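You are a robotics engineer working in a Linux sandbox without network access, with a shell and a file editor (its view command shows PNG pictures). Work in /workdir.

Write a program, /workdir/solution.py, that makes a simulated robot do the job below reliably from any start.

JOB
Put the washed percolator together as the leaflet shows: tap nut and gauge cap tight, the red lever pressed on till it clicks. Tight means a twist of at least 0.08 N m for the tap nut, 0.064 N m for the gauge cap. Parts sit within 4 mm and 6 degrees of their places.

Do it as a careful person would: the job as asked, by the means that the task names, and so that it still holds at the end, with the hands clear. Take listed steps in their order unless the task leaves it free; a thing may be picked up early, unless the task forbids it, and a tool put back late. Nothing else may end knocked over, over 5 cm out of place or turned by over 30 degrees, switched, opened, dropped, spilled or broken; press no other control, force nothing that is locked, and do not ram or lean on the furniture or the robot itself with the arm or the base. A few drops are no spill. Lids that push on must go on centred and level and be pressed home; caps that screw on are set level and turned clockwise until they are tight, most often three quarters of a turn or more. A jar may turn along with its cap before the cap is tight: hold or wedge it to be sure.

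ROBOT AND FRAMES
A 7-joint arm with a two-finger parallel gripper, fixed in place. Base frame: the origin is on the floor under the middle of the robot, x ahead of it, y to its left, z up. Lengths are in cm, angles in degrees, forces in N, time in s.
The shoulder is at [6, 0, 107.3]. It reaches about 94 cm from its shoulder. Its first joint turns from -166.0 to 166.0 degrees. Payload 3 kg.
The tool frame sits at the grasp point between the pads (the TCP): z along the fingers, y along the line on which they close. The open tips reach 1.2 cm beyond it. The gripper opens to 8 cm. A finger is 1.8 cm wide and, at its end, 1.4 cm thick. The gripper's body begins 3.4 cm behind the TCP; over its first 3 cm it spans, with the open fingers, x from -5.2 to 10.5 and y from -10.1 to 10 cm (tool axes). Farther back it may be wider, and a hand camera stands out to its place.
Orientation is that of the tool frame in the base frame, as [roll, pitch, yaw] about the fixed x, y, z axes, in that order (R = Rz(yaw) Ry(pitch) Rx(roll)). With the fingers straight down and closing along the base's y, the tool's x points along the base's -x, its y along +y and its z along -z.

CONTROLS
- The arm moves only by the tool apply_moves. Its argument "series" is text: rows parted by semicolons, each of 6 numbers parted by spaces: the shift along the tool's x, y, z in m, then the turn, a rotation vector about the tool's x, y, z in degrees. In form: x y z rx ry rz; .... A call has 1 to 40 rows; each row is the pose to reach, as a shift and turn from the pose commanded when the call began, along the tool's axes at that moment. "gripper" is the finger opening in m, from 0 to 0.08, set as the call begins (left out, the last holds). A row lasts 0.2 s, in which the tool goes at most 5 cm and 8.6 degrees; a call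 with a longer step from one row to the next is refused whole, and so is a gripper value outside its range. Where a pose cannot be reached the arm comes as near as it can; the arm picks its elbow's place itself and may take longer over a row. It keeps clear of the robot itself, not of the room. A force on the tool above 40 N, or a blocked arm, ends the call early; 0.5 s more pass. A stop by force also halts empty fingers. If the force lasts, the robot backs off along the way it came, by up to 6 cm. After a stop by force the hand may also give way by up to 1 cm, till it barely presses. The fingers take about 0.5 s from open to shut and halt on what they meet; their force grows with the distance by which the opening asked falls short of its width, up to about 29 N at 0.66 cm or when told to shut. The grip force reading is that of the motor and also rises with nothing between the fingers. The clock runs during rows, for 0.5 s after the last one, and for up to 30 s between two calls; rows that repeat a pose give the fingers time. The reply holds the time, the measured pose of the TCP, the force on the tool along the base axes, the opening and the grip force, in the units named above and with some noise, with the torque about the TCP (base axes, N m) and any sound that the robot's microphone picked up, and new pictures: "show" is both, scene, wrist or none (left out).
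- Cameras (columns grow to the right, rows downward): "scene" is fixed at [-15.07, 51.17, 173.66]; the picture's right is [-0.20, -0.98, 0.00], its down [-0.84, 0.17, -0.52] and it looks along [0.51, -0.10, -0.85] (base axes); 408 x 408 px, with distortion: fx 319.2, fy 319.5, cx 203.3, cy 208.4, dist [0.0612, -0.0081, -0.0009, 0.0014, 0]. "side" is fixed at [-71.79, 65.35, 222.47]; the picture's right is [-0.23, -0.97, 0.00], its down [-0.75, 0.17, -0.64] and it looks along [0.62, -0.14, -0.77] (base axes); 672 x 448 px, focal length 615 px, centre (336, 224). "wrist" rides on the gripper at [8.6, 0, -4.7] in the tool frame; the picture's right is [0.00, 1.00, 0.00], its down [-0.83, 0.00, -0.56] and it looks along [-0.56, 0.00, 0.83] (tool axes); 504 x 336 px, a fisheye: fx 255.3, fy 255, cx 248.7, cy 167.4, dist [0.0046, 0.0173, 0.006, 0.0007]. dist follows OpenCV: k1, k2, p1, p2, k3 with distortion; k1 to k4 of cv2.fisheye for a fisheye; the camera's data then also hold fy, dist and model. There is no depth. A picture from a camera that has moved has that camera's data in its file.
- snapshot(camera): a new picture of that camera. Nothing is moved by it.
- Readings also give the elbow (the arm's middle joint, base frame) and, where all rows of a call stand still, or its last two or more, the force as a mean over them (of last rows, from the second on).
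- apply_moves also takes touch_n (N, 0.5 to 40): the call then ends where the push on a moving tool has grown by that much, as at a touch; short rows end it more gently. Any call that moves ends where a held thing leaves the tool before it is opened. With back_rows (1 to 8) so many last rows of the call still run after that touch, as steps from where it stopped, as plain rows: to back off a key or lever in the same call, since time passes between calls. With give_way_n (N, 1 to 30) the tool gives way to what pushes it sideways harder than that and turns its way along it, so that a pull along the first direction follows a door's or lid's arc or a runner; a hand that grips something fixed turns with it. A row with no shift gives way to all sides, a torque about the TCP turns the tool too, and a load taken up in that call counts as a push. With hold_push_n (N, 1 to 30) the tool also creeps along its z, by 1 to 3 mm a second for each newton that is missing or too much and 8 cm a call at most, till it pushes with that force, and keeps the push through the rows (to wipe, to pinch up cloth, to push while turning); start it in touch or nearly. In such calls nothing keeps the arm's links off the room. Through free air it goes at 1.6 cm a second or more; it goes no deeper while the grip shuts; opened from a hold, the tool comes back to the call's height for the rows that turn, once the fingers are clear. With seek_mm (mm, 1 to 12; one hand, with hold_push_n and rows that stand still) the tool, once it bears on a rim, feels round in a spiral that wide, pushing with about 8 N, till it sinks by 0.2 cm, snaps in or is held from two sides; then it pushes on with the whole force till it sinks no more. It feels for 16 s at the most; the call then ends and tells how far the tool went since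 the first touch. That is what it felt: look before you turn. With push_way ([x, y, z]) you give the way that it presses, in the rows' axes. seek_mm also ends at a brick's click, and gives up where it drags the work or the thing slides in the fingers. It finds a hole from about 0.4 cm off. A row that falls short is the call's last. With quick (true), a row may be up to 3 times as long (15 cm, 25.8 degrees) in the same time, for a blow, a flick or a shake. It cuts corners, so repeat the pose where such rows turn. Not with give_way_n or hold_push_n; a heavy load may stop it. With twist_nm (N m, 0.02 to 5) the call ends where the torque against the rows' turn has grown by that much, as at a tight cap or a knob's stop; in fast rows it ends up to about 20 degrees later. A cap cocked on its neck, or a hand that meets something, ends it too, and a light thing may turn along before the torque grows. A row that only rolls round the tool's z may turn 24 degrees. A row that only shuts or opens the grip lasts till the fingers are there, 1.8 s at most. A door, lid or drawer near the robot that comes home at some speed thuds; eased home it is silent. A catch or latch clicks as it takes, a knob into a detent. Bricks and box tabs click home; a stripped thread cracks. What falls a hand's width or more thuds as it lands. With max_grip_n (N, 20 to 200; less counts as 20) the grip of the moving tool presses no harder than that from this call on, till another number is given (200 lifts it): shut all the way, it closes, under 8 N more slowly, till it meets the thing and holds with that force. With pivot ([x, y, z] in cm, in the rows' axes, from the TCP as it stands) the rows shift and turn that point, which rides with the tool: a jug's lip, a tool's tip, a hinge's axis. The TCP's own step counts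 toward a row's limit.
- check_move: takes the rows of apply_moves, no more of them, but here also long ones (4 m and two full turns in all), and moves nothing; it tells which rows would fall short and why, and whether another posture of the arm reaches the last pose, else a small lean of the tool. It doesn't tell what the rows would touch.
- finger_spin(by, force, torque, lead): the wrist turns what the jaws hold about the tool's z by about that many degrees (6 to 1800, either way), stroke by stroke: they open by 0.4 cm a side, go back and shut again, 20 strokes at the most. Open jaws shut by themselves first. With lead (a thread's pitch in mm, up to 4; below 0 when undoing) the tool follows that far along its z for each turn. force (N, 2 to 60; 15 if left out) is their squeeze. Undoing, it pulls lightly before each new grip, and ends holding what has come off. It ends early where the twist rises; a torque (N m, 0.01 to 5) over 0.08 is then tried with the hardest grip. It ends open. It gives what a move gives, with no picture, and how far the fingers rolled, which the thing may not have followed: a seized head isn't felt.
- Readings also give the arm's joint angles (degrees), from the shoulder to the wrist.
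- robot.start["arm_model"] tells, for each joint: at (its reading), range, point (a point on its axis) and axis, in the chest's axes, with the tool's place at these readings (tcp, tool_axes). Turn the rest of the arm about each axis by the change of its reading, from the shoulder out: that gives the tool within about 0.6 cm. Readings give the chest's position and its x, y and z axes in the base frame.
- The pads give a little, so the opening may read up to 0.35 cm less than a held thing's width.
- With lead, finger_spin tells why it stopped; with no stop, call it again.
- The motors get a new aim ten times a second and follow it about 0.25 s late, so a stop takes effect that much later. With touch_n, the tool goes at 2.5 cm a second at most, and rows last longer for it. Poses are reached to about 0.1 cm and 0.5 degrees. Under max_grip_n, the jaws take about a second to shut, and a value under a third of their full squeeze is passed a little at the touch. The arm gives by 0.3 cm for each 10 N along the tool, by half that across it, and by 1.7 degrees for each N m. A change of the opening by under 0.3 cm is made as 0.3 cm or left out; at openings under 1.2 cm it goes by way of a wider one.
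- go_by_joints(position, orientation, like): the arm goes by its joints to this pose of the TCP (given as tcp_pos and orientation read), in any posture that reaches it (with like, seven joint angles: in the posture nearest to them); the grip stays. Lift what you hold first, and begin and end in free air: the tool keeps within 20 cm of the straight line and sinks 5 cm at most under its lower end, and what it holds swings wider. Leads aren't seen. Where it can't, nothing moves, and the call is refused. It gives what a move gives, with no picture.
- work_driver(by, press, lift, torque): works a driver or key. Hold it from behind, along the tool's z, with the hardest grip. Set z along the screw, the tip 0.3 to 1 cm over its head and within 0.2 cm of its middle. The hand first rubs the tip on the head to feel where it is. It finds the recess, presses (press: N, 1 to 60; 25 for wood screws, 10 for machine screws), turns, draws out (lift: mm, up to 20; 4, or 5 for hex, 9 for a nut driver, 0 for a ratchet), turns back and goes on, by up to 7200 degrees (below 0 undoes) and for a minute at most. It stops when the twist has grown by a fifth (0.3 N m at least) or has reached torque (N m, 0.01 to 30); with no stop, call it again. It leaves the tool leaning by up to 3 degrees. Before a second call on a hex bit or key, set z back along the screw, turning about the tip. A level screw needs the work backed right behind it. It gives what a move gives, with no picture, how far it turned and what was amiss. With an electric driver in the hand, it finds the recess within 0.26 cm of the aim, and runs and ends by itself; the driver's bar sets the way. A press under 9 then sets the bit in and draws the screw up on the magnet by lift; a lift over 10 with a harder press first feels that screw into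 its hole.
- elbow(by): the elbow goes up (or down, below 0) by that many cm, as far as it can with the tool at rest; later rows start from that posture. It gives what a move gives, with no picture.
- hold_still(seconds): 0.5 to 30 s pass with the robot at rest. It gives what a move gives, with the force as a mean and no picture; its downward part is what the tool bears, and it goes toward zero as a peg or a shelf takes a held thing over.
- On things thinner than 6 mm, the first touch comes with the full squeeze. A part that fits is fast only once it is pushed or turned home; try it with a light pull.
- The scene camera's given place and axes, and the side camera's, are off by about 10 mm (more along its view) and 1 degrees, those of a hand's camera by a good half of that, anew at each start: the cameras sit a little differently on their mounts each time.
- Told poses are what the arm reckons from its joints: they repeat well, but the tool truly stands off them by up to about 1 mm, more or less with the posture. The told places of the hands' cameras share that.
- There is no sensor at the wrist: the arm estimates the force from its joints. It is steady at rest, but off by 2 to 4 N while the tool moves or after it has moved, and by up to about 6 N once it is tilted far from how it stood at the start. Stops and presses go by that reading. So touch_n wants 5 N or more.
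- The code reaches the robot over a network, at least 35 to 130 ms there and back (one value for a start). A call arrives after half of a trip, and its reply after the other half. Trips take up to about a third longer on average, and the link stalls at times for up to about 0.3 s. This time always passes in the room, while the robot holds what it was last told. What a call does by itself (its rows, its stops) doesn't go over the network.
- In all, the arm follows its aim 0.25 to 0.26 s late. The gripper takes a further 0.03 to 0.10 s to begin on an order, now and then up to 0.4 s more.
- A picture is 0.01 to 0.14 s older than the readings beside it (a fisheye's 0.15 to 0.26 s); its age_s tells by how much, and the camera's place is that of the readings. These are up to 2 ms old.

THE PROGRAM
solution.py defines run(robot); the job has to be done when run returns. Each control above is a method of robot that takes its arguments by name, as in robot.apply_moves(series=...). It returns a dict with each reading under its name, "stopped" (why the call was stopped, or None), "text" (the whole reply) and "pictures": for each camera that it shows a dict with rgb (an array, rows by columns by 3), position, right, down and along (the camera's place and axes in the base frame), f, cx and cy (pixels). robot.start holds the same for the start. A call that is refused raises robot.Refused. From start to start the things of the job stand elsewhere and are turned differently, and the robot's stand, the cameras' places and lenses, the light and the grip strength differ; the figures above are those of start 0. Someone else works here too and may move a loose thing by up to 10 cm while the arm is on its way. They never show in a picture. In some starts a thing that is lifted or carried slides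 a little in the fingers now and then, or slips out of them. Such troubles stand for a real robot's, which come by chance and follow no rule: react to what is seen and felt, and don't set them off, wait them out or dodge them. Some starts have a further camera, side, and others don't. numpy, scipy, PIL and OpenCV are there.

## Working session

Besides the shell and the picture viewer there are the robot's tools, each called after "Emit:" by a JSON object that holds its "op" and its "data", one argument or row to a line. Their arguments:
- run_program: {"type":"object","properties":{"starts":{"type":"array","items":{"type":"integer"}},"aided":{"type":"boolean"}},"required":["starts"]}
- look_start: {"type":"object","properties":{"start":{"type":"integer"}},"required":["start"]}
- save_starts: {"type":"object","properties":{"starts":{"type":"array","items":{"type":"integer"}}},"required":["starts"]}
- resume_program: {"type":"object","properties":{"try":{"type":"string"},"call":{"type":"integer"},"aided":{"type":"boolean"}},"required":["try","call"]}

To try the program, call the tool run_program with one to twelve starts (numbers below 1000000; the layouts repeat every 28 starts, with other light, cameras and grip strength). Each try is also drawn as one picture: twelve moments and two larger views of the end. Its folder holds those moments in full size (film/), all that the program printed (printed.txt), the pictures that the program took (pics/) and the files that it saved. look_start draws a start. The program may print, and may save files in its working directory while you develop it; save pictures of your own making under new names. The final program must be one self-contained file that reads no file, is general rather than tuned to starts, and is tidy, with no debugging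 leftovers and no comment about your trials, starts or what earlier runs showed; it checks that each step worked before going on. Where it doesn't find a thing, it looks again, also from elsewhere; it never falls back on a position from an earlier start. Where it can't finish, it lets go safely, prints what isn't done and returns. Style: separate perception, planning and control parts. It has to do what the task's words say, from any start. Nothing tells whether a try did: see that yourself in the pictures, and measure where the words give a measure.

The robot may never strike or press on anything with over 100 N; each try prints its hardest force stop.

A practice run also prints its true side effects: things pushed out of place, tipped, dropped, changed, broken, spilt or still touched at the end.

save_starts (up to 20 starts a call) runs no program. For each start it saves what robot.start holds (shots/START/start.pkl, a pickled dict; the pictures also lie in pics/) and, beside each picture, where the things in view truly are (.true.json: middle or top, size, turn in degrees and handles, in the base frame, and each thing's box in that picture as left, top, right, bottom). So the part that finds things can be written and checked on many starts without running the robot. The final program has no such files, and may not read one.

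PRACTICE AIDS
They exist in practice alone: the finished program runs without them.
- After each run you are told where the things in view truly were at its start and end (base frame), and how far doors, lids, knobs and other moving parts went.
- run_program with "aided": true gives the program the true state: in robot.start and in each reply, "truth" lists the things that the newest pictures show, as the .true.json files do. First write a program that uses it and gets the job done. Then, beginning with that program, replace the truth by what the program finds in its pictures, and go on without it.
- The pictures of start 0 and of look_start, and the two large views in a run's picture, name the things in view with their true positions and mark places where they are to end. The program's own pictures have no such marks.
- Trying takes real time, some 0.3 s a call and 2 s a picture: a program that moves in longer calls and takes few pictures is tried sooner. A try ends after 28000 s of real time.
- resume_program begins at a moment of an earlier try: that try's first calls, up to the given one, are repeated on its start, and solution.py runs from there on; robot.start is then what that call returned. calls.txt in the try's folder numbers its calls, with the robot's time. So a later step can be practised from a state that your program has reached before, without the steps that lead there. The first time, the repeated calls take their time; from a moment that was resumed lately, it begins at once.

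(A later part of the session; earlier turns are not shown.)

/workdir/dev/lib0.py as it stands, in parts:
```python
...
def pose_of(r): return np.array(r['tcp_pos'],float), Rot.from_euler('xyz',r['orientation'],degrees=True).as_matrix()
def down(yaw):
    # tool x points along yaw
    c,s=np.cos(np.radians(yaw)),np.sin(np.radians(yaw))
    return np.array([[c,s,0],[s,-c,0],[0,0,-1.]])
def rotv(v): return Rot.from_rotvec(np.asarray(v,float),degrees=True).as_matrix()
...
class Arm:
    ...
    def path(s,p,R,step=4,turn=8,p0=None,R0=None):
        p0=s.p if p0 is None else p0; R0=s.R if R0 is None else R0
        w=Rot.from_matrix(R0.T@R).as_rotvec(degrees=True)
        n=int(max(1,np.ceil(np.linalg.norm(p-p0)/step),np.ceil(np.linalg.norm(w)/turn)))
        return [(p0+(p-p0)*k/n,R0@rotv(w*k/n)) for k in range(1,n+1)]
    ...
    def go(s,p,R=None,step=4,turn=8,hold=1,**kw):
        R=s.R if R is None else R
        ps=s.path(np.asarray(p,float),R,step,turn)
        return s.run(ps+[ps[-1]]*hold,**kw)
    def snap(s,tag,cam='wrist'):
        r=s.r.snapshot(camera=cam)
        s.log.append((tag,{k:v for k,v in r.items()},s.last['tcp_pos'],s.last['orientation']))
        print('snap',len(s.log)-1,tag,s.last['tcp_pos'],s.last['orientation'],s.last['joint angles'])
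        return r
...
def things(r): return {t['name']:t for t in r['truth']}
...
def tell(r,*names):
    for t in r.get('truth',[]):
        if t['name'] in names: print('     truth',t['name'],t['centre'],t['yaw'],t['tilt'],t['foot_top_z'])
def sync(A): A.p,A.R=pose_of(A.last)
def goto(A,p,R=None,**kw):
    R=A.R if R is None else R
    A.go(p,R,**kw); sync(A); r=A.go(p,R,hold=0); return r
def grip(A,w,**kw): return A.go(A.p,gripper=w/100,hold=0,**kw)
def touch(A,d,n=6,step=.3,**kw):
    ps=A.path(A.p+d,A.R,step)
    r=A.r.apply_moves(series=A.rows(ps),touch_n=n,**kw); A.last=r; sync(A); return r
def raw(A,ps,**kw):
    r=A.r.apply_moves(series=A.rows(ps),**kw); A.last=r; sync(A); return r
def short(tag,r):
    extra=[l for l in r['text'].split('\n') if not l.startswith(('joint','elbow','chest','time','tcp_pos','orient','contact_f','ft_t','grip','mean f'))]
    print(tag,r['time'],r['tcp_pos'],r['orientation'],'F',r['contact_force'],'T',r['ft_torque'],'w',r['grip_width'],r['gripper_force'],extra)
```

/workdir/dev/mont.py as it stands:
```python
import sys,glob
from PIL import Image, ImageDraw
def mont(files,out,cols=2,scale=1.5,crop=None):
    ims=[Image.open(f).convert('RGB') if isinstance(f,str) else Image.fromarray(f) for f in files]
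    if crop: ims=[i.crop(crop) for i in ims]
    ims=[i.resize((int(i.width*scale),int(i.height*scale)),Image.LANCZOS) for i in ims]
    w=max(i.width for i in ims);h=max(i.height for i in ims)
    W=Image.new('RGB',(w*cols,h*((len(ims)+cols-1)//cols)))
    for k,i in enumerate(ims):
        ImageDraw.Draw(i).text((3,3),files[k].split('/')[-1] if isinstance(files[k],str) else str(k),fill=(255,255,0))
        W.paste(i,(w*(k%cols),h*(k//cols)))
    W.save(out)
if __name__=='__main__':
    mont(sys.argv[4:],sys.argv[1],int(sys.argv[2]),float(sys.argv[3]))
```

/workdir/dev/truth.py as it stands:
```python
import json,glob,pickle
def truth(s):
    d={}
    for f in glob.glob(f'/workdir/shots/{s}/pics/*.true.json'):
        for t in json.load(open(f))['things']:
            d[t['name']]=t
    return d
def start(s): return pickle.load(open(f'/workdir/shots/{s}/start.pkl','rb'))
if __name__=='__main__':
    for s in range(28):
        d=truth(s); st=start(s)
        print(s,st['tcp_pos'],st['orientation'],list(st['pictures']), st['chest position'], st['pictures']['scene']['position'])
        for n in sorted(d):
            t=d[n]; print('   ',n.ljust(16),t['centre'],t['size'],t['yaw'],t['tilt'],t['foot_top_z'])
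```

View /workdir/view/a.png

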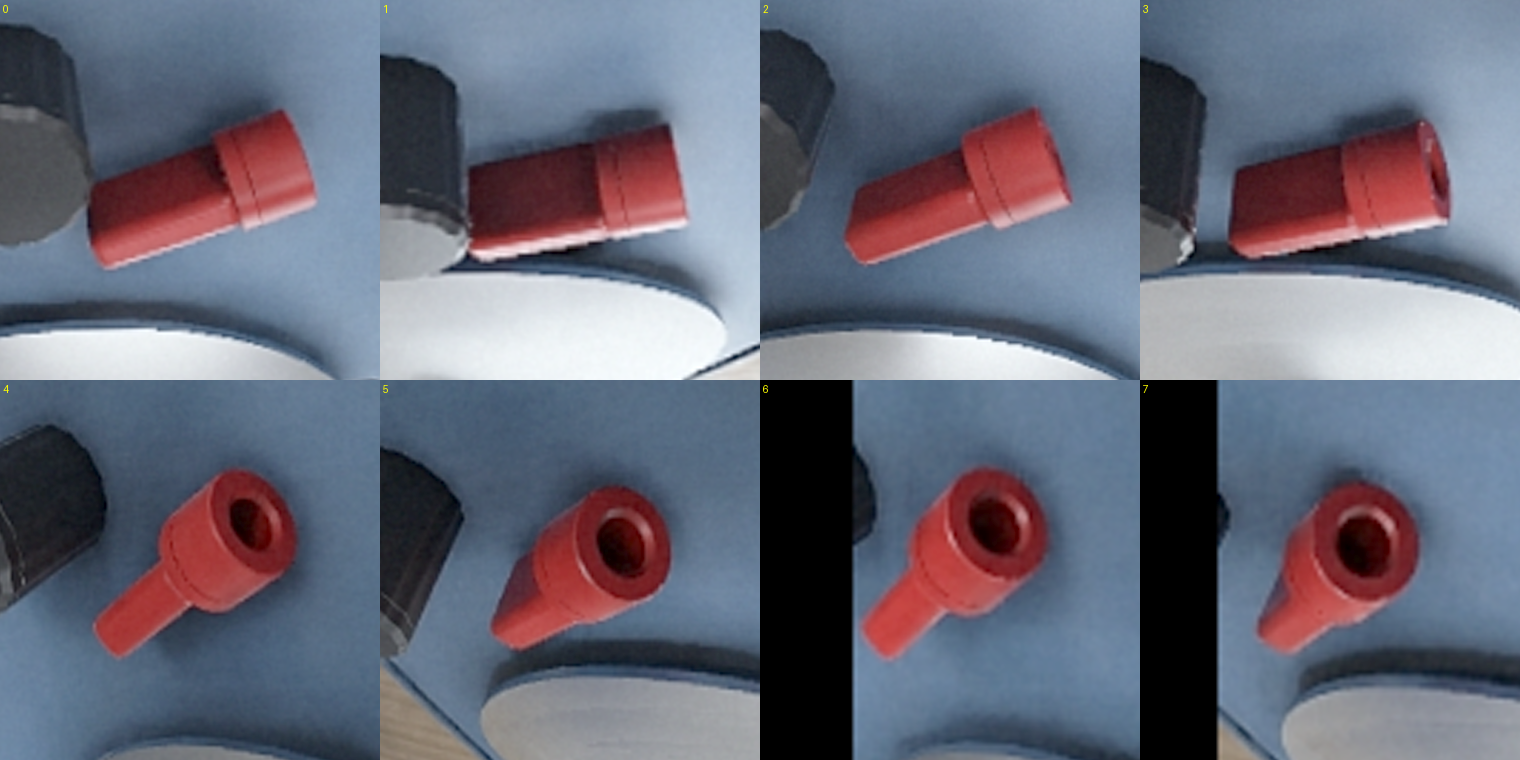

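```bash
cd /workdir; cat > dev/kin.py <<'E'
OFF=np.array([[6,0,107.3],[0,0,0],[0,0,31.6],[8.25,0,0],[-8.25,0,38.4],[0,0,0],[-8.8,0,20.7]])
LO=np.array([-164,-99,-164,6,-164,-33,-209.]); HI=np.array([164,99,164,174,164,179,119.])
def rot(axis,deg):
    a=np.radians(deg); c,s=np.cos(a),np.sin(a); R=np.zeros(np.shape(a)+(3,3)); i,j=(axis+1)%3,(axis+2)%3
    R[...,axis,axis]=1; R[...,i,i]=c; R[...,j,j]=c; R[...,j,i]=s; R[...,i,j]=-s
    return R
def frames(q):
    q=np.asarray(q,float); R=np.broadcast_to(np.eye(3),q.shape[:-1]+(3,3)); p=0; o=[]
    for i in range(7):
        p=p+R@OFF[i]; R=R@rot(2-i%2,q[...,i]); o.append((p,R))
    return o
def ik(p,R,step=2.):
    q7=np.arange(LO[6],HI[6],step); R6=R@rot(2,-q7); v=p-R6@OFF[6]-OFF[0]
    a,b=OFF[2]+OFF[3],OFF[4]; la,lb=np.linalg.norm(a),np.linalg.norm(b)
    with np.errstate(invalid='ignore'):
        q4=np.degrees(np.arctan2(a[0],a[2])-np.arctan2(b[0],b[2])+np.arccos(((v*v).sum(1)-la*la-lb*lb)/(2*la*lb)))
        v4=rot(1,-q4)@a+b; v6=np.einsum('nji,nj->ni',R6,v)
        s=np.degrees(np.arcsin(-v6[:,1]/v4[:,0]))
    out=[]
    for q5 in (s,180-s):
        q6=np.degrees(np.arctan2(v4[:,0]*np.cos(np.radians(q5)),v4[:,2])-np.arctan2(v6[:,0],v6[:,2]))
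        M=R6@rot(1,-q6)@rot(2,-q5)@rot(1,-q4)
        for g in (1,-1):
            q1=np.degrees(np.arctan2(g*M[:,1,2],g*M[:,0,2])); q2=g*np.degrees(np.arccos(np.clip(M[:,2,2],-1,1))); q3=np.degrees(np.arctan2(g*M[:,2,1],-g*M[:,2,0]))
            out.append(np.stack([q1,q2,q3,q4,q5,q6,q7],1))
    Q=np.concatenate(out); Q=Q[np.isfinite(Q).all(1)]; Q=(Q-LO)%360+LO
    return Q[(Q<=HI).all(1)]
def margin(Q): return np.minimum(Q-LO,HI-Q).min(-1)
def swivel(q):
    F=frames(q); d=F[4][0]-OFF[0]; d=d/np.linalg.norm(d,axis=-1,keepdims=True); e=F[3][0]-OFF[0]
    side=np.cross([0,0,1.],d); side/=np.linalg.norm(side,axis=-1,keepdims=True); up=np.cross(d,side)
    return np.degrees(np.arctan2((e*side).sum(-1),(e*up).sum(-1)))
def tilted(lean_az,theta,camera_low):
    """hand leans toward azimuth lean_az by theta"""
    return down(lean_az)@rotv([0,theta,0]) if camera_low else down(lean_az+180)@rotv([0,-theta,0])
def joint_to(A,p,R,near=None,w=1.):
    Q=ik(np.array(p,float),R); q0=np.array(A.last['joint angles']) if near is None else near
    c=np.abs(Q-q0).sum(1)*.1+w*np.abs(swivel(Q))+3*np.maximum(0,25-margin(Q)); q=Q[c.argmin()]
    r=A.r.go_by_joints(position=[float(x) for x in p],orientation=[float(x) for x in Rot.from_matrix(R).as_euler('xyz',degrees=True)],like=[float(x) for x in q]); A.last=r; sync(A)
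    print('joint_to',q.round(),'->',r['joint angles'],r['tcp_pos'],r['time'],r['stopped']); return r
E
cat > /tmp/z.py <<'E'
import sys; sys.path.insert(0,'dev')
exec(open('dev/lib0.py').read()); exec(open('dev/kin.py').read())
from truth import *
for s in range(0,28,3):
    st=start(s); p,R=pose_of(st); Q=ik(p,R,1); q=np.array(st['joint angles']); i=np.abs(Q-q).sum(1).argmin(); print(q,Q[i].round(1),frames(q)[-1][0]-p,swivel(q).round())
for low in (1,0):
    R=tilted(140,50,low); print(low,R[:,2],R[:,0])
    Q=ik(np.array([14,47,80.]),R); i=np.abs(swivel(Q)).argmin(); print(len(Q),Q[i].round(),margin(Q).max())
for f in ('005','006'):
  for l in open(f'runs/{f}_start0/printed.txt'):
    if l.startswith('snap'):
        q=np.array(eval(l[l.rindex('['):])); print(l[5:l.index(']')+1],q,swivel(q).round())
E
python3 /tmp/z.py
```

```text
[ 16.6 -43.3  -1.5 148.   -1.   75.3  15.7] [ 17.2 -43.3  -2.  148.   -1.4  75.3  16. ] [0.   0.03 0.01] -2.0
[-24.6 -41.  -11.1 155.5  -8.   65.1 -29.6] [-25.3 -40.9 -10.4 155.5  -7.5  65.1 -30. ] [ 0.01 -0.05  0.02] -10.0
[ 59.5  -4.5   1.8 119.2   0.2  65.2  61.2] [ 55.5  -4.5   5.7 119.2   0.5  65.3  61. ] [0.02 0.02 0.02] 0.0
[-20.  -31.3  -0.8 154.3  -0.5  57.1 -20.5] [-19.  -31.4  -1.8 154.3  -1.1  57.1 -20. ] [ 0.03 -0.01 -0.01] -0.0
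[ 28.2 -21.1   0.4 137.7   0.2  63.4  28.5] [ 26.6 -21.2   1.8 137.7   0.7  63.4  28. ] [ 0.01  0.04 -0.01] 0.0
[ 40.3 -18.2   1.  131.5   0.5  66.9  41. ] [ 40.1 -18.1   1.1 131.5   0.6  66.9  41. ] [-0.06  0.04  0.04] 0.0
[  3.1 -37.1   0.1 153.2   0.   63.9   3.1] [  2.9 -37.2   0.3 153.2   0.2  63.8   3. ] [-0.01  0.01 -0.01] 0.0
[ 30.4 -43.1   2.4 152.6   1.7  70.5  31.9] [ 30.6 -43.1   2.2 152.6   1.6  70.5  32. ] [-0.01  0.01 -0.  ] 2.0
[ 33.4 -21.8   0.7 137.1   0.4  64.7  34.2] [ 32.9 -21.8   1.1 137.1   0.5  64.6  34. ] [-0.02  0.03 -0.01] 0.0
[ 57.7 -19.1   0.1 130.3   0.   68.7  57.7] [ 58.7 -19.1  -0.9 130.3  -0.3  68.7  58. ] [-0.03  0.04  0.06] 0.0
1 [-0.59  0.49 -0.64] [-0.49  0.41  0.77]
138 [-91. -24. 161. 139.  97.  53.  25.] 35.07514492212539
0 [-0.59  0.49 -0.64] [ 0.49 -0.41 -0.77]
139 [ -91.  -24.  161.  139.   97.   53. -155.] 35.07514492212539
0 pot [43.22, 32.63, 116.96] [ 31.7  -9.4   9.  113.6   1.1  80.   -4.9] 2.0
1 pot [51.58, 40.94, 110.88] [ 35.9  34.4  10.4  61.6  -5.8 113.4  -0.1] -6.0
2 pot [42.33, 31.69, 112.85] [ 30.5  -4.6  10.6 113.   -0.3  85.7  -3.6] 1.0
3 pot [31.09, 20.51, 104.44] [ 34.1 -47.4   5.  166.7   6.6  49.9 -10.8] 5.0
4 pot [35.08, 24.52, 98.86] [ 33.9 -27.6   6.9 162.9   7.3  33.9 -10.2] 3.0
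5 pot [32.86, 22.22, 97.74] [ 20.3 -38.7  29.1 173.5  44.2  24.8 -35.8] 19.0
6 gauge cap [23.65, 44.85, 83.11] [ 18.4  23.3  45.8 138.7 -35.4  29.5  23.5] -17.0
7 gauge cap [22.28, 41.06, 83.22] [  31.3   17.8   25.9  140.1 -132.     1.8  116.3] -8.0
8 tap lever [20.61, 47.89, 82.58] [ 10.8  36.5  58.1 132.9 -53.7  39.1  39.6] -30.0
9 tap lever [19.26, 44.18, 82.77] [  13.6   25.5   47.8  142.1 -114.7   13.4   97. ] -19.0
10 tap nut [12.5, 53.58, 82.47] [ 25.4  41.4  56.1 125.1 -53.5  43.   48.6] -33.0
11 tap nut [11.16, 49.96, 82.71] [  32.6   27.1   43.3  137.1 -104.4   18.2   99.5] -18.0
12 tap plunger [5.85, 54.13, 83.99] [ 51.6  26.7  37.  127.6 -28.7  34.   40.1] -16.0
13 tap plunger [4.46, 50.42, 84.16] [ 76.7  17.4   7.8 137.7 -91.6   8.4 103.4] -2.0
14 lid [24.85, 54.3, 89.89] [ 66.8  15.5   3.9 129.9  -3.3  24.    3.4] -1.0
15 sight tube [51.27, 12.55, 99.69] [ 35.6  -8.2 -19.9 139.3  -3.9  48.4  18.7] -3.0
16 spreader plate [65.04, 4.81, 86.14] [ 27.9  27.  -23.5 117.9  16.7  38.2  -6.2] 10.0
17 filter basket [68.05, 23.24, 87.61] [ 36.6  34.7 -18.  100.9  13.7  46.5  12.4] 10.0
18 pump stem [75.28, 29.73, 113.95] [ 27.7  53.3 -15.   27.1  12.  100.2  20.8] 13.0
0 roll [47.14, 36.52, 111.99] [ 13.8  -1.6  27.5 112.9   0.8  68.6  96.2] 1.0
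1 roll [47.07, 36.44, 112.0] [ 14.6  -1.7  26.6 113.    1.   68.7  45.8] 1.0
2 roll [47.11, 36.41, 112.01] [ 15.5  -1.7  25.8 113.1   0.7  68.5  -4. ] 1.0
3 roll [47.07, 36.45, 112.01] [ 16.4  -1.7  25.  113.    0.8  68.6 -53.9] 1.0
4 roll [47.11, 36.4, 112.01] [  17.2   -1.6   24.1  112.9    0.7   68.7 -104. ] 1.0
5 tap [38.61, 27.96, 104.02] [  6.1 -21.9  33.2 142.9  14.3  56.4  44.4] 13.0
6 tap [38.64, 27.99, 104.02] [ 16.  -19.8  23.7 142.8   9.8  55.9 -12.3] 9.0
7 tap [38.65, 28.01, 104.03] [ 25.  -18.7  15.1 142.8   5.9  55.7 -69. ] 5.0
8 tap [38.61, 28.03, 92.03] [ 10.1  -5.8  31.2 150.1   5.4  35.1  11.7] 3.0
9 tap [38.57, 28.02, 92.02] [ 13.2  -5.6  28.  150.    4.9  35.2 -27.7] 3.0
10 grip [38.66, 27.98, 92.02] [ 12.   -5.6  29.1 150.    5.   35.1  -8.2] 3.0
11 grip [38.66, 27.98, 92.02] [ 12.   -5.6  29.1 150.    5.   35.1  -8.2] 3.0
12 grip [38.66, 27.98, 92.02] [ 12.   -5.6  29.1 150.    5.   35.1  -8.2] 3.0
13 gauge [51.4, 27.2, 104.0] [  3.8  -1.5  27.  124.9   0.9  56.3  30.4] 1.0
14 gauge [51.37, 27.31, 104.03] [  5.7  -1.3  25.3 124.8   0.6  56.4 -59.2] 1.0
15 gauge [51.33, 27.29, 104.02] [   6.9   -1.4   24.   124.8    0.8   56.4 -124.6] 1.0
16 gauge [51.42, 24.03, 103.07] [  5.6  -6.7  16.5 135.4  36.6  46.9 -92.4] 2.0
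17 gauge [49.13, 25.0, 103.04] [ -0.4 -15.5  31.9 147.6  35.7  24.1 -42.6] 9.0
18 stem [80.04, 29.36, 89.68] [  0.6  48.8  22.4  88.2 -47.   13.7  31.5] -17.0
19 stem [77.69, 28.47, 95.18] [ -5.6  43.   33.8  87.4 -34.6  37.6  18.9] -22.0
```

```bash
cd /workdir; cat > /tmp/z.py <<'E'
import sys; sys.path.insert(0,'dev')
exec(open('dev/lib0.py').read()); exec(open('dev/kin.py').read())
def jac(q):
    F=frames(q); p=F[-1][0]
    return np.array([np.r_[np.cross(R[:,2-i%2],p-o)/100,R[:,2-i%2]] for i,(o,R) in enumerate(F)]).T
def track(q,p,R,n=30,w=np.ones(7)):
    q=np.array(q,float); p0,R0=frames(q)[-1]; rv=Rot.from_matrix(R0.T@R).as_rotvec(degrees=True)
    for k in range(1,n+1):
        pt,Rt=p0+(p-p0)*k/n,R0@rotv(rv*k/n)
        for _ in range(2):
            pc,Rc=frames(q)[-1]; e=np.r_[(pt-pc)/100,Rot.from_matrix(Rt@Rc.T).as_rotvec()]; J=jac(q)*w
            q+=np.degrees(w*(J.T@np.linalg.solve(J@J.T+1e-5*np.eye(6),e)))
    return q
for f in ('006','005'):
  Q=[np.array(eval(l[l.rindex('['):])) for l in open(f'runs/{f}_start0/printed.txt') if l.startswith('snap')]
  for a,b in zip(Q,Q[1:]):
    t=track(a,*frames(b)[-1]); print(b,(t-b).round(1),swivel(t).round(),swivel(b).round())
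E
python3 /tmp/z.py; tail -n 32 runs/006_start0/solution.py
```

```text
[ 14.6  -1.7  26.6 113.    1.   68.7  45.8] [-0.2 -0.   0.2 -0.   0.   0.  -0. ] 1.0 1.0
[ 15.5  -1.7  25.8 113.1   0.7  68.5  -4. ] [-0.2 -0.   0.2 -0.   0.   0.  -0. ] 1.0 1.0
[ 16.4  -1.7  25.  113.    0.8  68.6 -53.9] [-0.2 -0.   0.2 -0.   0.   0.  -0. ] 1.0 1.0
[  17.2   -1.6   24.1  112.9    0.7   68.7 -104. ] [-0.2 -0.   0.2 -0.   0.   0.  -0. ] 1.0 1.0
[  6.1 -21.9  33.2 142.9  14.3  56.4  44.4] [-1.1 -0.3  1.1 -0.   0.6  0.1 -0.4] 14.0 13.0
[ 16.  -19.8  23.7 142.8   9.8  55.9 -12.3] [-0.4 -0.1  0.4 -0.   0.2  0.  -0.1] 9.0 9.0
[ 25.  -18.7  15.1 142.8   5.9  55.7 -69. ] [-0.4 -0.   0.4 -0.   0.2  0.  -0.1] 6.0 5.0
[ 10.1  -5.8  31.2 150.1   5.4  35.1  11.7] [ 4.4  0.2 -4.5  0.  -0.9 -0.   0.6] 3.0 3.0
[ 13.2  -5.6  28.  150.    4.9  35.2 -27.7] [-0.4 -0.   0.4 -0.   0.1  0.  -0. ] 3.0 3.0
[ 12.   -5.6  29.1 150.    5.   35.1  -8.2] [-0.2 -0.   0.2 -0.   0.   0.  -0. ] 3.0 3.0
[ 12.   -5.6  29.1 150.    5.   35.1  -8.2] [0. 0. 0. 0. 0. 0. 0.] 3.0 3.0
[ 12.   -5.6  29.1 150.    5.   35.1  -8.2] [0. 0. 0. 0. 0. 0. 0.] 3.0 3.0
[  3.8  -1.5  27.  124.9   0.9  56.3  30.4] [ 0.9  0.  -0.9  0.  -0.  -0.   0. ] 1.0 1.0
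[  5.7  -1.3  25.3 124.8   0.6  56.4 -59.2] [-0.7 -0.   0.7 -0.   0.   0.  -0. ] 1.0 1.0
[   6.9   -1.4   24.   124.8    0.8   56.4 -124.6] [-0.5 -0.   0.5 -0.   0.   0.  -0. ] 1.0 1.0
[  5.6  -6.7  16.5 135.4  36.6  46.9 -92.4] [-2.7 -0.1  2.6 -0.   0.4  0.2 -0.3] 2.0 2.0
[ -0.4 -15.5  31.9 147.6  35.7  24.1 -42.6] [ 2.8  0.4 -2.9  0.2 -1.6 -0.5  1.1] 8.0 9.0
[  0.6  48.8  22.4  88.2 -47.   13.7  31.5] [ 17.5  -3.6 -19.    3.5  39.1  -5.9 -26.2] -2.0 -17.0
[ -5.6  43.   33.8  87.4 -34.6  37.6  18.9] [-0.2  0.1  0.3 -0.  -0.3  0.1  0.2] -23.0 -22.0
[ 35.9  34.4  10.4  61.6  -5.8 113.4  -0.1] [ 0.3 -0.  -0.5  0.   0.2 -0.  -0.1] -6.0 -6.0
[ 30.5  -4.6  10.6 113.   -0.3  85.7  -3.6] [ 0.6  0.  -0.5 -0.  -0.   0.   0. ] 1.0 1.0
[ 34.1 -47.4   5.  166.7   6.6  49.9 -10.8] [-0.8 -0.   0.9 -0.   0.9  0.1 -0.6] 6.0 5.0
[ 33.9 -27.6   6.9 162.9   7.3  33.9 -10.2] [ 0.1  0.  -0.1  0.  -0.1 -0.   0.1] 3.0 3.0
[ 20.3 -38.7  29.1 173.5  44.2  24.8 -35.8] [ 17.6   2.2 -25.6   2.5 -32.6  -6.1  21.5] 2.0 19.0
[ 18.4  23.3  45.8 138.7 -35.4  29.5  23.5] [-2.9  1.4  2.7 -0.3 -2.9  1.   1.9] -18.0 -17.0
[  31.3   17.8   25.9  140.1 -132.     1.8  116.3] [-2.7  0.3  2.3  0.5  1.7  0.6 -2.4] -8.0 -8.0
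[ 10.8  36.5  58.1 132.9 -53.7  39.1  39.6] [ 21.  -12.6 -20.3   2.5  22.3 -10.2 -14.4] -14.0 -30.0
[  13.6   25.5   47.8  142.1 -114.7   13.4   97. ] [-0.8  0.3  0.8  0.1  0.1  0.4 -0.4] -19.0 -19.0
[ 25.4  41.4  56.1 125.1 -53.5  43.   48.6] [ 0.1 -0.1 -0.1  0.   0.1 -0.1 -0.1] -33.0 -33.0
[  32.6   27.1   43.3  137.1 -104.4   18.2   99.5] [-2.   0.8  2.   0.1 -0.2  1.1 -0.5] -20.0 -18.0
[ 51.6  26.7  37.  127.6 -28.7  34.   40.1] [-19.7  12.3  20.3  -2.3 -21.5   9.4  13.5] -32.0 -16.0
[ 76.7  17.4   7.8 137.7 -91.6   8.4 103.4] [-1.6  0.1  1.6  0.  -0.2  0.4 -0. ] -3.0 -2.0
[ 66.8  15.5   3.9 129.9  -3.3  24.    3.4] [-30.7   3.3  29.6  -0.8 -19.9   2.1  14. ] -10.0 -1.0
[ 35.6  -8.2 -19.9 139.3  -3.9  48.4  18.7] [ 2.2 -0.1 -2.1 -0.  -0.4  0.   0.3] -3.0 -3.0
[ 27.9  27.  -23.5 117.9  16.7  38.2  -6.2] [-3.1 -0.6  3.2  0.1 -2.4 -0.4  1.6] 9.0 10.0
[ 36.6  34.7 -18.  100.9  13.7  46.5  12.4] [ 1.8  0.4 -2.1 -0.1  1.7  0.3 -1. ] 11.0 10.0
[ 27.7  53.3 -15.   27.1  12.  100.2  20.8] [ 1.2 -1.7 -2.1  3.4  1.3 -1.4 -0.6] 14.0 13.0
    def up(z=108): A.go([A.p[0],A.p[1],z])
    az=45
    f=np.array([np.cos(np.radians(az)),np.sin(np.radians(az)),0]); l=np.array([-f[1],f[0],0])
    c=np.array(T['percolator']['centre'])+4.7*f; c[2]=0
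    Z=np.array([0,0,1.])
    for y in (-100,-50,0,50,100):
        A.go(c-6*f+112*Z,down(225+y),hold=2); A.snap('roll')
    tap=c-18*f
    for y in (-60,0,60):
        A.go(tap+104*Z,down(225+y),hold=2); A.snap('tap')
    A.go(tap+104*Z,down(225))
    for y in (-20,20):
        A.go(tap+92*Z,down(225+y),hold=2); A.snap('tap')
    A.go(tap+92*Z,down(225))
    for g in (.05,.02,0):
        A.go(A.p,gripper=g,hold=3); A.snap('grip')
    A.go(A.p,gripper=.08,hold=3)
    up(106)
    g=c-9.5*f-9.5*l
    for y in (-45,45,110):
        A.go(g+104*Z,down(225+y),hold=2); A.snap('gauge')
    A.go(g+104*Z,down(225+45))
    view('gauge',g+96*Z,15,90,30)
    up(106)
    view('gauge',g+96*Z,15,45,30)
    up(106)
    A.go([45,5,106],down(180))
    A.go([70,25,106],down(200))
    s=np.array(T['pump stem']['centre'])
    view('stem',s,20,22,20)
    view('stem',s,26,22,35)
    A.save()
```

```bash
cd /workdir; cat > /tmp/run.py <<'E'
def run(robot):
    A=Arm(robot)
    tap=np.array([38.66,28.2,0]); z=A.p[2]; print(A.p,robot.start['orientation'])
    def yaw(r): return [(t['yaw'],t['foot_top_z'][0]) for t in r['truth'] if t['name'] in('tap nut','percolator')]
    for k in range(5):
        grip(A,5.2)
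        goto(A,tap+86.5*Z,down(247))
        r=robot.finger_spin(by=44,force=15,torque=.12,lead=3); A.last=r; sync(A); short('spin',r); print(yaw(r))
    grip(A,6); A.go(A.p+14*Z); A.go([25,40,100],down(225),gripper=0)
    for low,p,ths in ((1,[15,46.5],(45,60)),(0,[10,50],(60,72))):
        joint_to(A,p+[95],tilted(140,ths[0],low))
        for th in ths:
            goto(A,p+[85 if low else 81],tilted(140,th,low))
            r=touch(A,-9*Z,n=7); short(f'limit {low} {th}',r)
            r=raw(A,[(A.p,A.R)]*2); short('  still',r); A.snap('lim','side')
            A.go(A.p+6*Z)
        A.go(p+[95])
    joint_to(A,[25,40,100],down(225))
E
cat dev/lib0.py dev/kin.py /tmp/run.py > solution.py
```

```text
(no output)
```

Emit:
{"op": "resume_program", "data": {
  "try": "010_start0",
  "call": 133,
  "aided": true
}}

```text
start 0: the program ran to its end; ended at 288 s after 52 calls; force stops 2, the hardest at 48 N; side effects: none; picture: runs/011_start0/film.png
truly, at the start (base frame, cm): percolator middle [48.0, 37.4, 86.3], turned -45.0 degrees; tap plunger middle [5.5, 53.4, 77.2], turned -120.0 degrees; sight tube middle [55.0, 12.6, 83.1], turned -44.0 degrees; pump stem middle [88.4, 32.8, 81.6], turned 115.0 degrees; filter basket middle [69.5, 23.3, 77.3], turned -44.0 degrees; spreader plate middle [66.6, 4.9, 75.8], turned -44.0 degrees; percolator lid middle [26.9, 60.1, 77.4], turned -40.0 degrees; tap nut middle [12.2, 52.9, 75.7], turned -81.0 degrees; tap lever middle [20.3, 47.2, 75.8], turned 4.0 degrees; gauge cap middle [23.3, 44.1, 76.3], turned -27.0 degrees
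truly, at the end (base frame, cm): percolator middle [47.9, 37.3, 86.3], turned -45.0 degrees; tap plunger middle [38.6, 28.0, 85.9], turned -149.0 degrees; sight tube middle [55.0, 12.6, 83.1], turned -44.0 degrees; pump stem middle [88.4, 32.8, 81.6], turned 115.0 degrees; filter basket middle [69.5, 23.3, 77.3], turned -44.0 degrees; spreader plate middle [66.6, 4.9, 75.8], turned -44.0 degrees; percolator lid middle [26.9, 59.9, 77.4], turned -39.0 degrees; tap nut middle [38.6, 28.0, 86.1], turned -124.0 degrees; tap lever middle [20.5, 46.9, 75.8], turned 5.0 degrees; gauge cap middle [23.4, 43.9, 76.3], turned -27.0 degrees; blue parts tray middle [23.9, 56.2, 74.5], turned -39.0 degrees
.0, 50.09, 80.61] [-179.4, 59.2, -39.5] F [-1.2, 3.7, 1.7] T [-0.51, 0.17, 0.33] w 0.0 22.8 ["stopped in row 4: the force on the tool changed by as much as was asked; the commanded pose now lies on the row's line, as far along as the tool got"]
  still 275.7 [10.05, 50.09, 80.64] [-179.9, 59.4, -40.0] F [-2.0, 4.3, 2.2] T [-0.62, 0.09, 0.34] w 0.0 22.7 []
snap 2 lim [10.05, 50.09, 80.64] [-179.9, 59.4, -40.0] [16.7, 44.1, 55.8, 135.9, 83.1, 23.2, -160.6]
   stop/short: time: 278.1 | tcp_pos: [10.03, 50.01, 82.46] | orientation: [-179.7, 68.8, -39.5] | contact_force: [0.3, 2.8, -0.3] | ft_torque: [-0.48, 0.27, 0.46] | grip_width: 1.01 | gripper_force: 0.2 | joint angles: [11.4, 46.0, 56.8, 136.8, 82.0, 31.7, -163.2] | elbow: [30.01, 11.91, 126.0] | joints allow a turn about the tool's z of: [280.0, -150.0] | chest position: [-0.0, -0.02, 107.31] | chest axes: [[1.0, 0.0, 0.0], [0.0, 1.0, 0.0], [0.0, 0.0, 1.0]] | stops so far: 1, the hardest at 40 N | stopped in row 3: the force on the tool passed its limit at 40 N (the readings are from after the stop); the commanded pose is now the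 measured one  wanted [10. 50. 81.]
   stop/short: time: 279.0 | tcp_pos: [10.04, 50.07, 82.21] | orientation: [-179.9, 67.1, -39.8] | contact_force: [0.1, 2.6, -1.2] | ft_torque: [-0.34, 0.26, 0.59] | grip_width: 0.0 | gripper_force: 0.2 | joint angles: [12.3, 45.5, 56.8, 136.7, 82.3, 30.2, -162.7] | elbow: [29.61, 12.18, 126.21] | joints allow a turn about the tool's z of: [280.0, -150.0] | chest position: [-0.02, -0.05, 107.31] | chest axes: [[1.0, 0.0, 0.0002], [0.0, 1.0, 0.0003], [-0.0002, -0.0003, 1.0]] | stops so far: 2, the hardest at 48 N | stopped in row 1: the force on the tool passed its limit at 48 N (the readings are from after the stop); the commanded pose is now the measured one  wanted [10. 50. 81.]
limit 0 72 280.0 [10.09, 50.12, 82.24] [179.9, 67.7, -40.1] F [-0.2, 1.4, 0.3] T [-0.44, 0.1, 0.23] w 0.0 0.0 ['stops so far: 2, the hardest at 48 N', "stopped in row 2: the force on the tool changed by as much as was asked; the commanded pose now lies on the row's line, as far along as the tool got"]
  still 281.0 [10.04, 50.1, 82.26] [180.0, 67.8, -39.8] F [1.7, 1.1, -0.3] T [-0.38, 0.13, 0.31] w 0.0 0.0 ['stops so far: 2, the hardest at 48 N']
snap 3 lim [10.04, 50.1, 82.26] [180.0, 67.8, -39.8] [12.0, 45.8, 56.8, 136.6, 82.1, 30.7, -162.8]
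joint_to [ 53. -13.  12. 144.   3.  49.  17.] -> [52.6, -12.7, 11.9, 143.7, 3.5, 48.9, 16.8] [24.96, 39.99, 100.0] 288.0 None
```

```bash
cd /workdir; cut -c1-420 runs/011_start0/printed.txt | head -n 30; python3 - <<'E'
import sys; sys.path.insert(0,'dev')
from mont import mont
import glob,cv2,numpy as np
from PIL import Image
fs=sorted(glob.glob('runs/011_start0/pics/*side.png')); print(fs)
mont([cv2.resize(np.array(Image.open(f).convert('RGB'))[210:400,220:410],(570,570),interpolation=cv2.INTER_CUBIC) for f in fs[-4:]],'view/a.png',2,1)
E
```

```text
[38.8  28.14 86.58] [-179.7, -0.2, -157.2]
spin 177.4 [38.8, 28.13, 86.45] [-180.0, 0.2, -157.0] F [1.0, 1.8, -1.1] T [-0.35, 0.12, 0.11] w 6.34 0.0 ['fingers rolled: 44.0', 'strokes: 1']
[(-45.0, 74.0), (-108.0, 85.2)]
spin 192.9 [38.7, 28.18, 86.49] [180.0, -0.2, -123.6] F [1.1, -1.1, -0.5] T [0.07, 0.06, 0.14] w 6.35 0.1 ['fingers rolled: 2.0', 'strokes: 2', 'stopped: the twist at the wrist rose to the torque asked for']
[(-45.0, 74.0), (-120.0, 85.2)]
spin 207.5 [38.63, 28.2, 86.5] [179.7, 0.4, -116.8] F [2.2, 0.7, -0.6] T [-0.08, 0.25, 0.23] w 6.34 0.1 ['fingers rolled: 2.0', 'strokes: 2', 'stopped: the twist at the wrist rose to the torque asked for']
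[(-45.0, 74.0), (-124.0, 85.2)]
spin 222.4 [38.67, 28.15, 86.48] [-179.9, 0.2, -116.3] F [2.1, 0.6, -0.1] T [-0.1, 0.23, 0.23] w 6.25 0.0 ['fingers rolled: 2.0', 'strokes: 2', 'stopped: the twist at the wrist rose to the torque asked for']
[(-45.0, 74.0), (-123.0, 85.2)]
spin 236.7 [38.63, 28.16, 86.49] [-180.0, -0.2, -118.6] F [-0.3, 0.9, -0.1] T [-0.19, -0.07, 0.12] w 6.25 0.0 ['fingers rolled: 2.0', 'strokes: 2', 'stopped: the twist at the wrist rose to the torque asked for']
[(-45.0, 74.0), (-124.0, 85.2)]
joint_to [ 74.  -2.  -5. 146.  70.  45.  53.] -> [68.2, -2.4, 1.0, 145.7, 70.5, 45.3, 53.0] [15.03, 46.52, 95.05] 243.0 None
limit 1 45 252.0 [15.0, 46.45, 76.3] [-180.0, -45.0, 140.0] F [-0.2, 1.4, 1.2] T [-0.45, 0.07, 0.38] w 0.0 23.0 ["stopped in row 30: the force on the tool changed by as much as was asked; the commanded pose now lies on the row's line, as far along as the tool got"]
  still 252.9 [14.98, 46.46, 76.3] [-180.0, -45.0, 140.0] F [-0.5, 2.2, 0.1] T [-0.46, 0.07, 0.38] w 0.0 22.5 []
snap 0 lim [14.98, 46.46, 76.3] [-180.0, -45.0, 140.0] [70.4, 27.9, 0.0, 136.2, 93.7, 41.6, 22.7]
limit 1 60 262.4 [14.99, 46.51, 77.02] [180.0, -59.7, 139.8] F [0.3, 2.8, 1.7] T [-0.56, 0.18, 0.48] w 0.0 22.2 ["stopped in row 29: the force on the tool changed by as much as was asked; the commanded pose now lies on the row's line, as far along as the tool got"]
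  still 263.4 [14.99, 46.5, 77.03] [180.0, -59.8, 139.8] F [0.8, 2.6, 1.2] T [-0.56, 0.2, 0.48] w 0.0 22.9 []
snap 1 lim [14.99, 46.5, 77.03] [180.0, -59.8, 139.8] [64.3, 30.8, -0.8, 135.9, 96.0, 57.9, 15.4]
joint_to [  -5.   14.   79.  143.   82.   41. -139.] -> [-4.7, 13.7, 78.8, 143.4, 82.7, 41.5, -139.0] [10.03, 50.04, 95.0] 271.0 None
limit 0 60 274.7 [10.0, 50.09, 80.61] [-179.4, 59.2, -39.5] F [-1.2, 3.7, 1.7] T [-0.51, 0.17, 0.33] w 0.0 22.8 ["stopped in row 4: the force on the tool changed by as much as was asked; the commanded pose now lies on the row's line, as far along as the tool got"]
  still 275.7 [10.05, 50.09, 80.64] [-179.9, 59.4, -40.0] F [-2.0, 4.3, 2.2] T [-0.62, 0.09, 0.34] w 0.0 22.7 []
snap 2 lim [10.05, 50.09, 80.64] [-179.9, 59.4, -40.0] [16.7, 44.1, 55.8, 135.9, 83.1, 23.2, -160.6]
   stop/short: time: 278.1 | tcp_pos: [10.03, 50.01, 82.46] | orientation: [-179.7, 68.8, -39.5] | contact_force: [0.3, 2.8, -0.3] | ft_torque: [-0.48, 0.27, 0.46] | grip_width: 1.01 | gripper_force: 0.2 | joint angles: [11.4, 46.0, 56.8, 136.8, 82.0, 31.7, -163.2] | elbow: [30.01, 11.91, 126.0] | joints allow a turn about the tool's z of: [280.0, -150.0] | chest position: [-0.0, -0.02, 107.31] | chest axes: [[1.0, 0
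   stop/short: time: 279.0 | tcp_pos: [10.04, 50.07, 82.21] | orientation: [-179.9, 67.1, -39.8] | contact_force: [0.1, 2.6, -1.2] | ft_torque: [-0.34, 0.26, 0.59] | grip_width: 0.0 | gripper_force: 0.2 | joint angles: [12.3, 45.5, 56.8, 136.7, 82.3, 30.2, -162.7] | elbow: [29.61, 12.18, 126.21] | joints allow a turn about the tool's z of: [280.0, -150.0] | chest position: [-0.02, -0.05, 107.31] | chest axes: [[1.0, 
limit 0 72 280.0 [10.09, 50.12, 82.24] [179.9, 67.7, -40.1] F [-0.2, 1.4, 0.3] T [-0.44, 0.1, 0.23] w 0.0 0.0 ['stops so far: 2, the hardest at 48 N', "stopped in row 2: the force on the tool changed by as much as was asked; the commanded pose now lies on the row's line, as far along as the tool got"]
  still 281.0 [10.04, 50.1, 82.26] [180.0, 67.8, -39.8] F [1.7, 1.1, -0.3] T [-0.38, 0.13, 0.31] w 0.0 0.0 ['stops so far: 2, the hardest at 48 N']
snap 3 lim [10.04, 50.1, 82.26] [180.0, 67.8, -39.8] [12.0, 45.8, 56.8, 136.6, 82.1, 30.7, -162.8]
joint_to [ 53. -13.  12. 144.   3.  49.  17.] -> [52.6, -12.7, 11.9, 143.7, 3.5, 48.9, 16.8] [24.96, 39.99, 100.0] 288.0 None
['runs/011_start0/pics/200_side.png', 'runs/011_start0/pics/206_side.png', 'runs/011_start0/pics/215_side.png', 'runs/011_start0/pics/222_side.png']
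```

View /workdir/view/a.png

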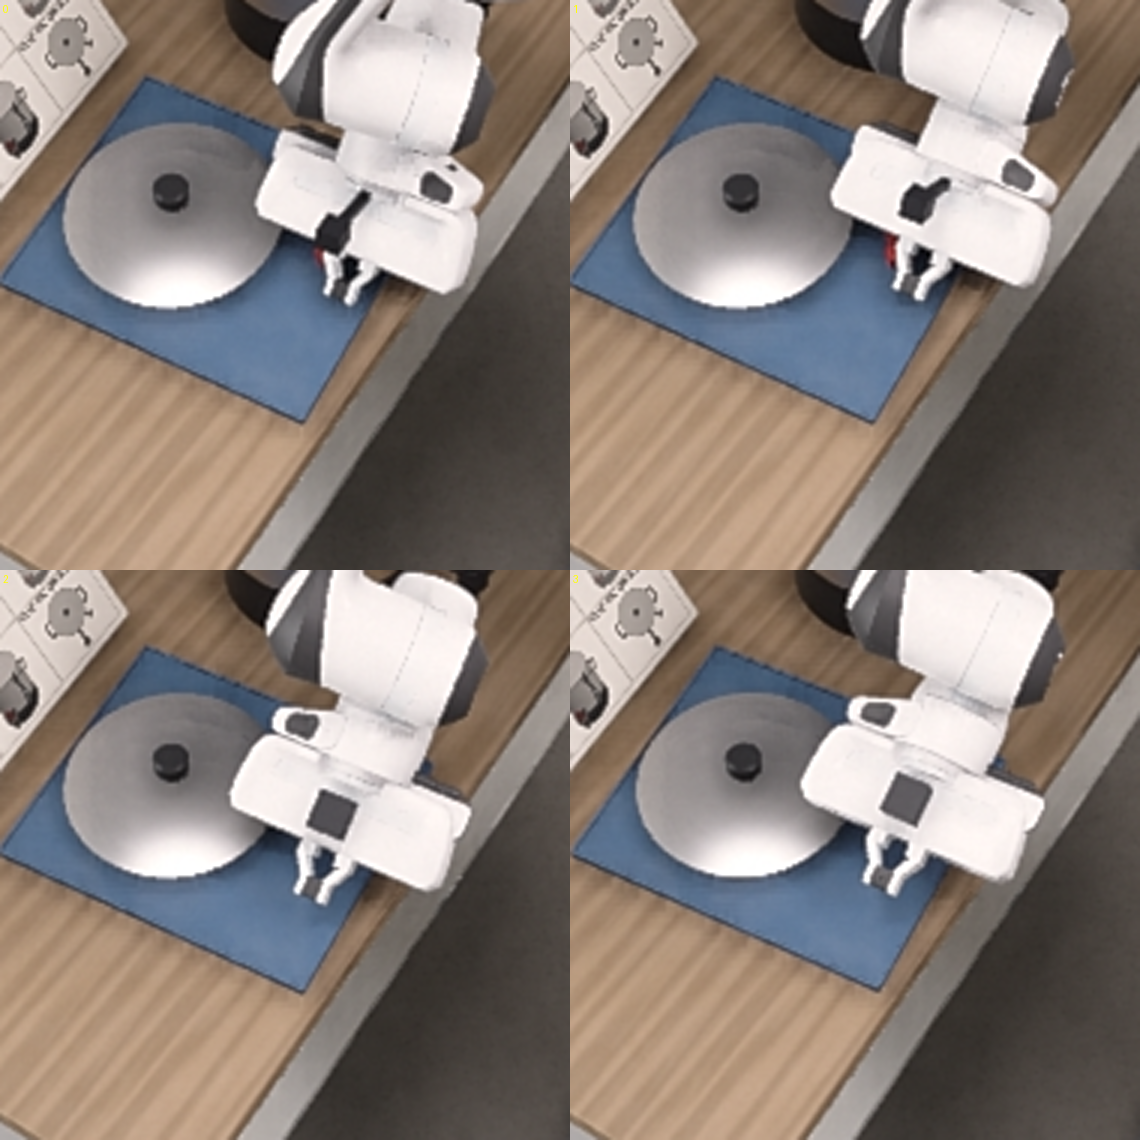

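```bash
cd /workdir; python3 - <<'E'
s=open('dev/kin.py').read()
a=s.index('def tilted'); b=s.index('def joint_to')
s=s[:a]+'''def lean(az,theta): return down(az)@rotv([0,-theta,0])
def hd(az): return np.array([np.cos(np.radians(az)),np.sin(np.radians(az)),0])
'''+s[b:]
open('dev/kin.py','w').write(s)
E
tail -n 2 runs/011_start0/calls.txt
cat > /tmp/run.py <<'E'
def run(robot):
    A=Arm(robot)
    tap=np.array([38.58,28.03,0])
    c=np.array([20.5,46.9,0]); g=c-1.35*hd(5)
    A.go(g+86*Z,down(185),gripper=.034); goto(A,g+80*Z); short('at',goto(A,g+76.25*Z))
    short('grip',grip(A,0)); A.go(A.p+6*Z); tell(A.snap('held'),'tap lever')
    s=np.array([10,50.5,0]); A.go(s+82*Z,down(140)); short('lay',goto(A,s+76.3*Z)); grip(A,3.4); A.go(A.p+8*Z); tell(A.snap('laid'),'tap lever')
    g=s+2.6*hd(-40)
    R=lean(140,-50)
    A.go(g+84*Z,R,gripper=.028); goto(A,g+79*Z); short('at',goto(A,g+76.5*Z)); short('grip',grip(A,0))
    A.go(A.p+8*Z); tell(A.snap('held'),'tap lever')
    A.go(s+84*Z,lean(140,41)); tell(A.snap('turned'),'tap lever')
    goto(A,s+79.2*Z); short('touch',touch(A,-1.5*Z,n=6,step=.15)); tell(A.snap('stood'),'tap lever')
    grip(A,3); A.go(A.p-5*A.R[:,2]); r=A.snap('free'); tell(r,'tap lever')
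    c=np.array(things(r)['tap lever']['centre']); c[2]=0
    A.go(c+86*Z,down(230),gripper=.036); A.snap('over'); goto(A,c+81*Z); goto(A,c+78.2*Z); short('grip',grip(A,0))
    A.go(A.p+8*Z); tell(A.snap('held'),'tap lever')
    A.go([25,38,96],down(225)); goto(A,tap+(88.3+3.4+.8)*Z); tell(A.snap('over'),'tap lever','tap plunger','tap nut')
    for k in range(10):
        r=A.go(A.p-.2*Z,hold=2); short(f'down {k}',r); tell(r,'tap lever')
    A.snap('pressed')
E
cat dev/lib0.py dev/kin.py /tmp/run.py > solution.py
```

```text
184 283.4 s apply_moves
185 288.0 s go_by_joints
```

Emit:
{"op": "resume_program", "data": {
  "try": "011_start0",
  "call": 185,
  "aided": true
}}

```text
start 0: the program ran to its end; ended at 344 s after 55 calls; force stops 2, the hardest at 48 N; side effects: none; picture: runs/012_start0/film.png
truly, at the start (base frame, cm): percolator middle [48.0, 37.4, 86.3], turned -45.0 degrees; tap plunger middle [5.5, 53.4, 77.2], turned -120.0 degrees; sight tube middle [55.0, 12.6, 83.1], turned -44.0 degrees; pump stem middle [88.4, 32.8, 81.6], turned 115.0 degrees; filter basket middle [69.5, 23.3, 77.3], turned -44.0 degrees; spreader plate middle [66.6, 4.9, 75.8], turned -44.0 degrees; percolator lid middle [26.9, 60.1, 77.4], turned -40.0 degrees; tap nut middle [12.2, 52.9, 75.7], turned -81.0 degrees; tap lever middle [20.3, 47.2, 75.8], turned 4.0 degrees; gauge cap middle [23.3, 44.1, 76.3], turned -27.0 degrees
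truly, at the end (base frame, cm): percolator middle [47.9, 37.3, 86.3], turned -45.0 degrees; tap plunger middle [38.6, 28.0, 85.9], turned -149.0 degrees; sight tube middle [55.0, 12.6, 83.1], turned -44.0 degrees; pump stem middle [88.4, 32.8, 81.6], turned 115.0 degrees; filter basket middle [69.5, 23.3, 77.3], turned -44.0 degrees; spreader plate middle [66.6, 4.9, 75.8], turned -44.0 degrees; percolator lid middle [27.1, 60.0, 77.4], turned -39.0 degrees; tap nut middle [38.6, 28.0, 86.1], turned -124.0 degrees; tap lever middle [14.0, 49.3, 75.7], turned 53.0 degrees; gauge cap middle [23.5, 44.0, 76.3], turned -27.0 degrees; blue parts tray middle [24.0, 56.3, 74.5], turned -39.0 degrees; teal parts tray middle [68.0, 13.9, 75.9], turned -44.0 degrees
.3, 77.1]
snap 8 over [38.6, 28.06, 92.44] [180.0, -0.1, -134.9] [88.2, -8.3, -48.7, 149.7, -10.5, 36.3, 3.2]
     truth tap plunger [38.6, 28.0, 85.9] -149.0 0 [83.4, 88.3]
     truth tap nut [38.6, 28.0, 86.1] -124.0 0 [85.2, 87.0]
     truth tap lever [14.0, 49.3, 75.7] 53.0 100 [74.3, 77.1]
down 0 333.3 [38.6, 28.05, 92.31] [179.9, -0.1, -134.9] F [0.8, 1.0, -0.3] T [-0.2, 0.2, 0.12] w 0.0 23.5 ['stops so far: 2, the hardest at 48 N']
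     truth tap lever [14.0, 49.3, 75.7] 53.0 100 [74.3, 77.1]
down 1 334.4 [38.6, 28.05, 92.11] [179.9, -0.1, -134.9] F [1.1, 0.8, 0.7] T [-0.14, 0.11, 0.18] w 0.0 22.7 ['stops so far: 2, the hardest at 48 N']
     truth tap lever [14.0, 49.3, 75.7] 53.0 100 [74.3, 77.1]
down 2 335.6 [38.6, 28.06, 91.93] [179.9, -0.1, -134.9] F [2.1, 1.2, 0.9] T [-0.27, 0.2, 0.23] w 0.0 23.0 ['stops so far: 2, the hardest at 48 N']
     truth tap lever [14.0, 49.3, 75.7] 53.0 100 [74.3, 77.1]
down 3 336.8 [38.57, 28.08, 91.72] [179.9, -0.1, -134.9] F [2.0, 0.4, 1.2] T [-0.18, 0.26, 0.13] w 0.0 22.5 ['stops so far: 2, the hardest at 48 N']
     truth tap lever [14.0, 49.3, 75.7] 53.0 100 [74.3, 77.1]
down 4 337.9 [38.59, 28.08, 91.52] [179.9, -0.1, -134.9] F [0.9, 0.9, 1.1] T [-0.21, 0.2, 0.23] w 0.0 22.0 ['stops so far: 2, the hardest at 48 N']
     truth tap lever [14.0, 49.3, 75.7] 53.0 100 [74.3, 77.1]
down 5 339.1 [38.56, 28.07, 91.31] [179.9, -0.1, -134.9] F [1.8, 1.1, 1.6] T [-0.31, 0.35, 0.15] w 0.0 22.8 ['stops so far: 2, the hardest at 48 N']
     truth tap lever [14.0, 49.3, 75.7] 53.0 100 [74.3, 77.1]
down 6 340.3 [38.6, 28.04, 91.12] [179.9, -0.1, -134.9] F [2.4, 0.9, 1.7] T [-0.25, 0.3, 0.13] w 0.0 22.7 ['stops so far: 2, the hardest at 48 N']
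     truth tap lever [14.0, 49.3, 75.7] 53.0 100 [74.3, 77.1]
down 7 341.5 [38.58, 28.08, 90.91] [179.9, -0.1, -134.9] F [2.0, 0.5, 0.7] T [-0.16, 0.3, 0.16] w 0.0 22.8 ['stops so far: 2, the hardest at 48 N']
     truth tap lever [14.0, 49.3, 75.7] 53.0 100 [74.3, 77.1]
down 8 342.6 [38.59, 28.09, 90.73] [179.9, -0.1, -134.9] F [2.1, 0.3, 0.7] T [-0.04, 0.29, 0.14] w 0.0 22.8 ['stops so far: 2, the hardest at 48 N']
     truth tap lever [14.0, 49.3, 75.7] 53.0 100 [74.3, 77.1]
down 9 343.8 [38.6, 28.08, 90.54] [179.9, -0.1, -134.9] F [2.1, -0.1, 0.1] T [-0.03, 0.25, 0.13] w 0.0 22.2 ['stops so far: 2, the hardest at 48 N']
     truth tap lever [14.0, 49.3, 75.7] 53.0 100 [74.3, 77.1]
snap 9 pressed [38.6, 28.08, 90.54] [179.9, -0.1, -134.9] [89.3, -4.2, -49.3, 150.4, -5.8, 32.6, -0.2]
```

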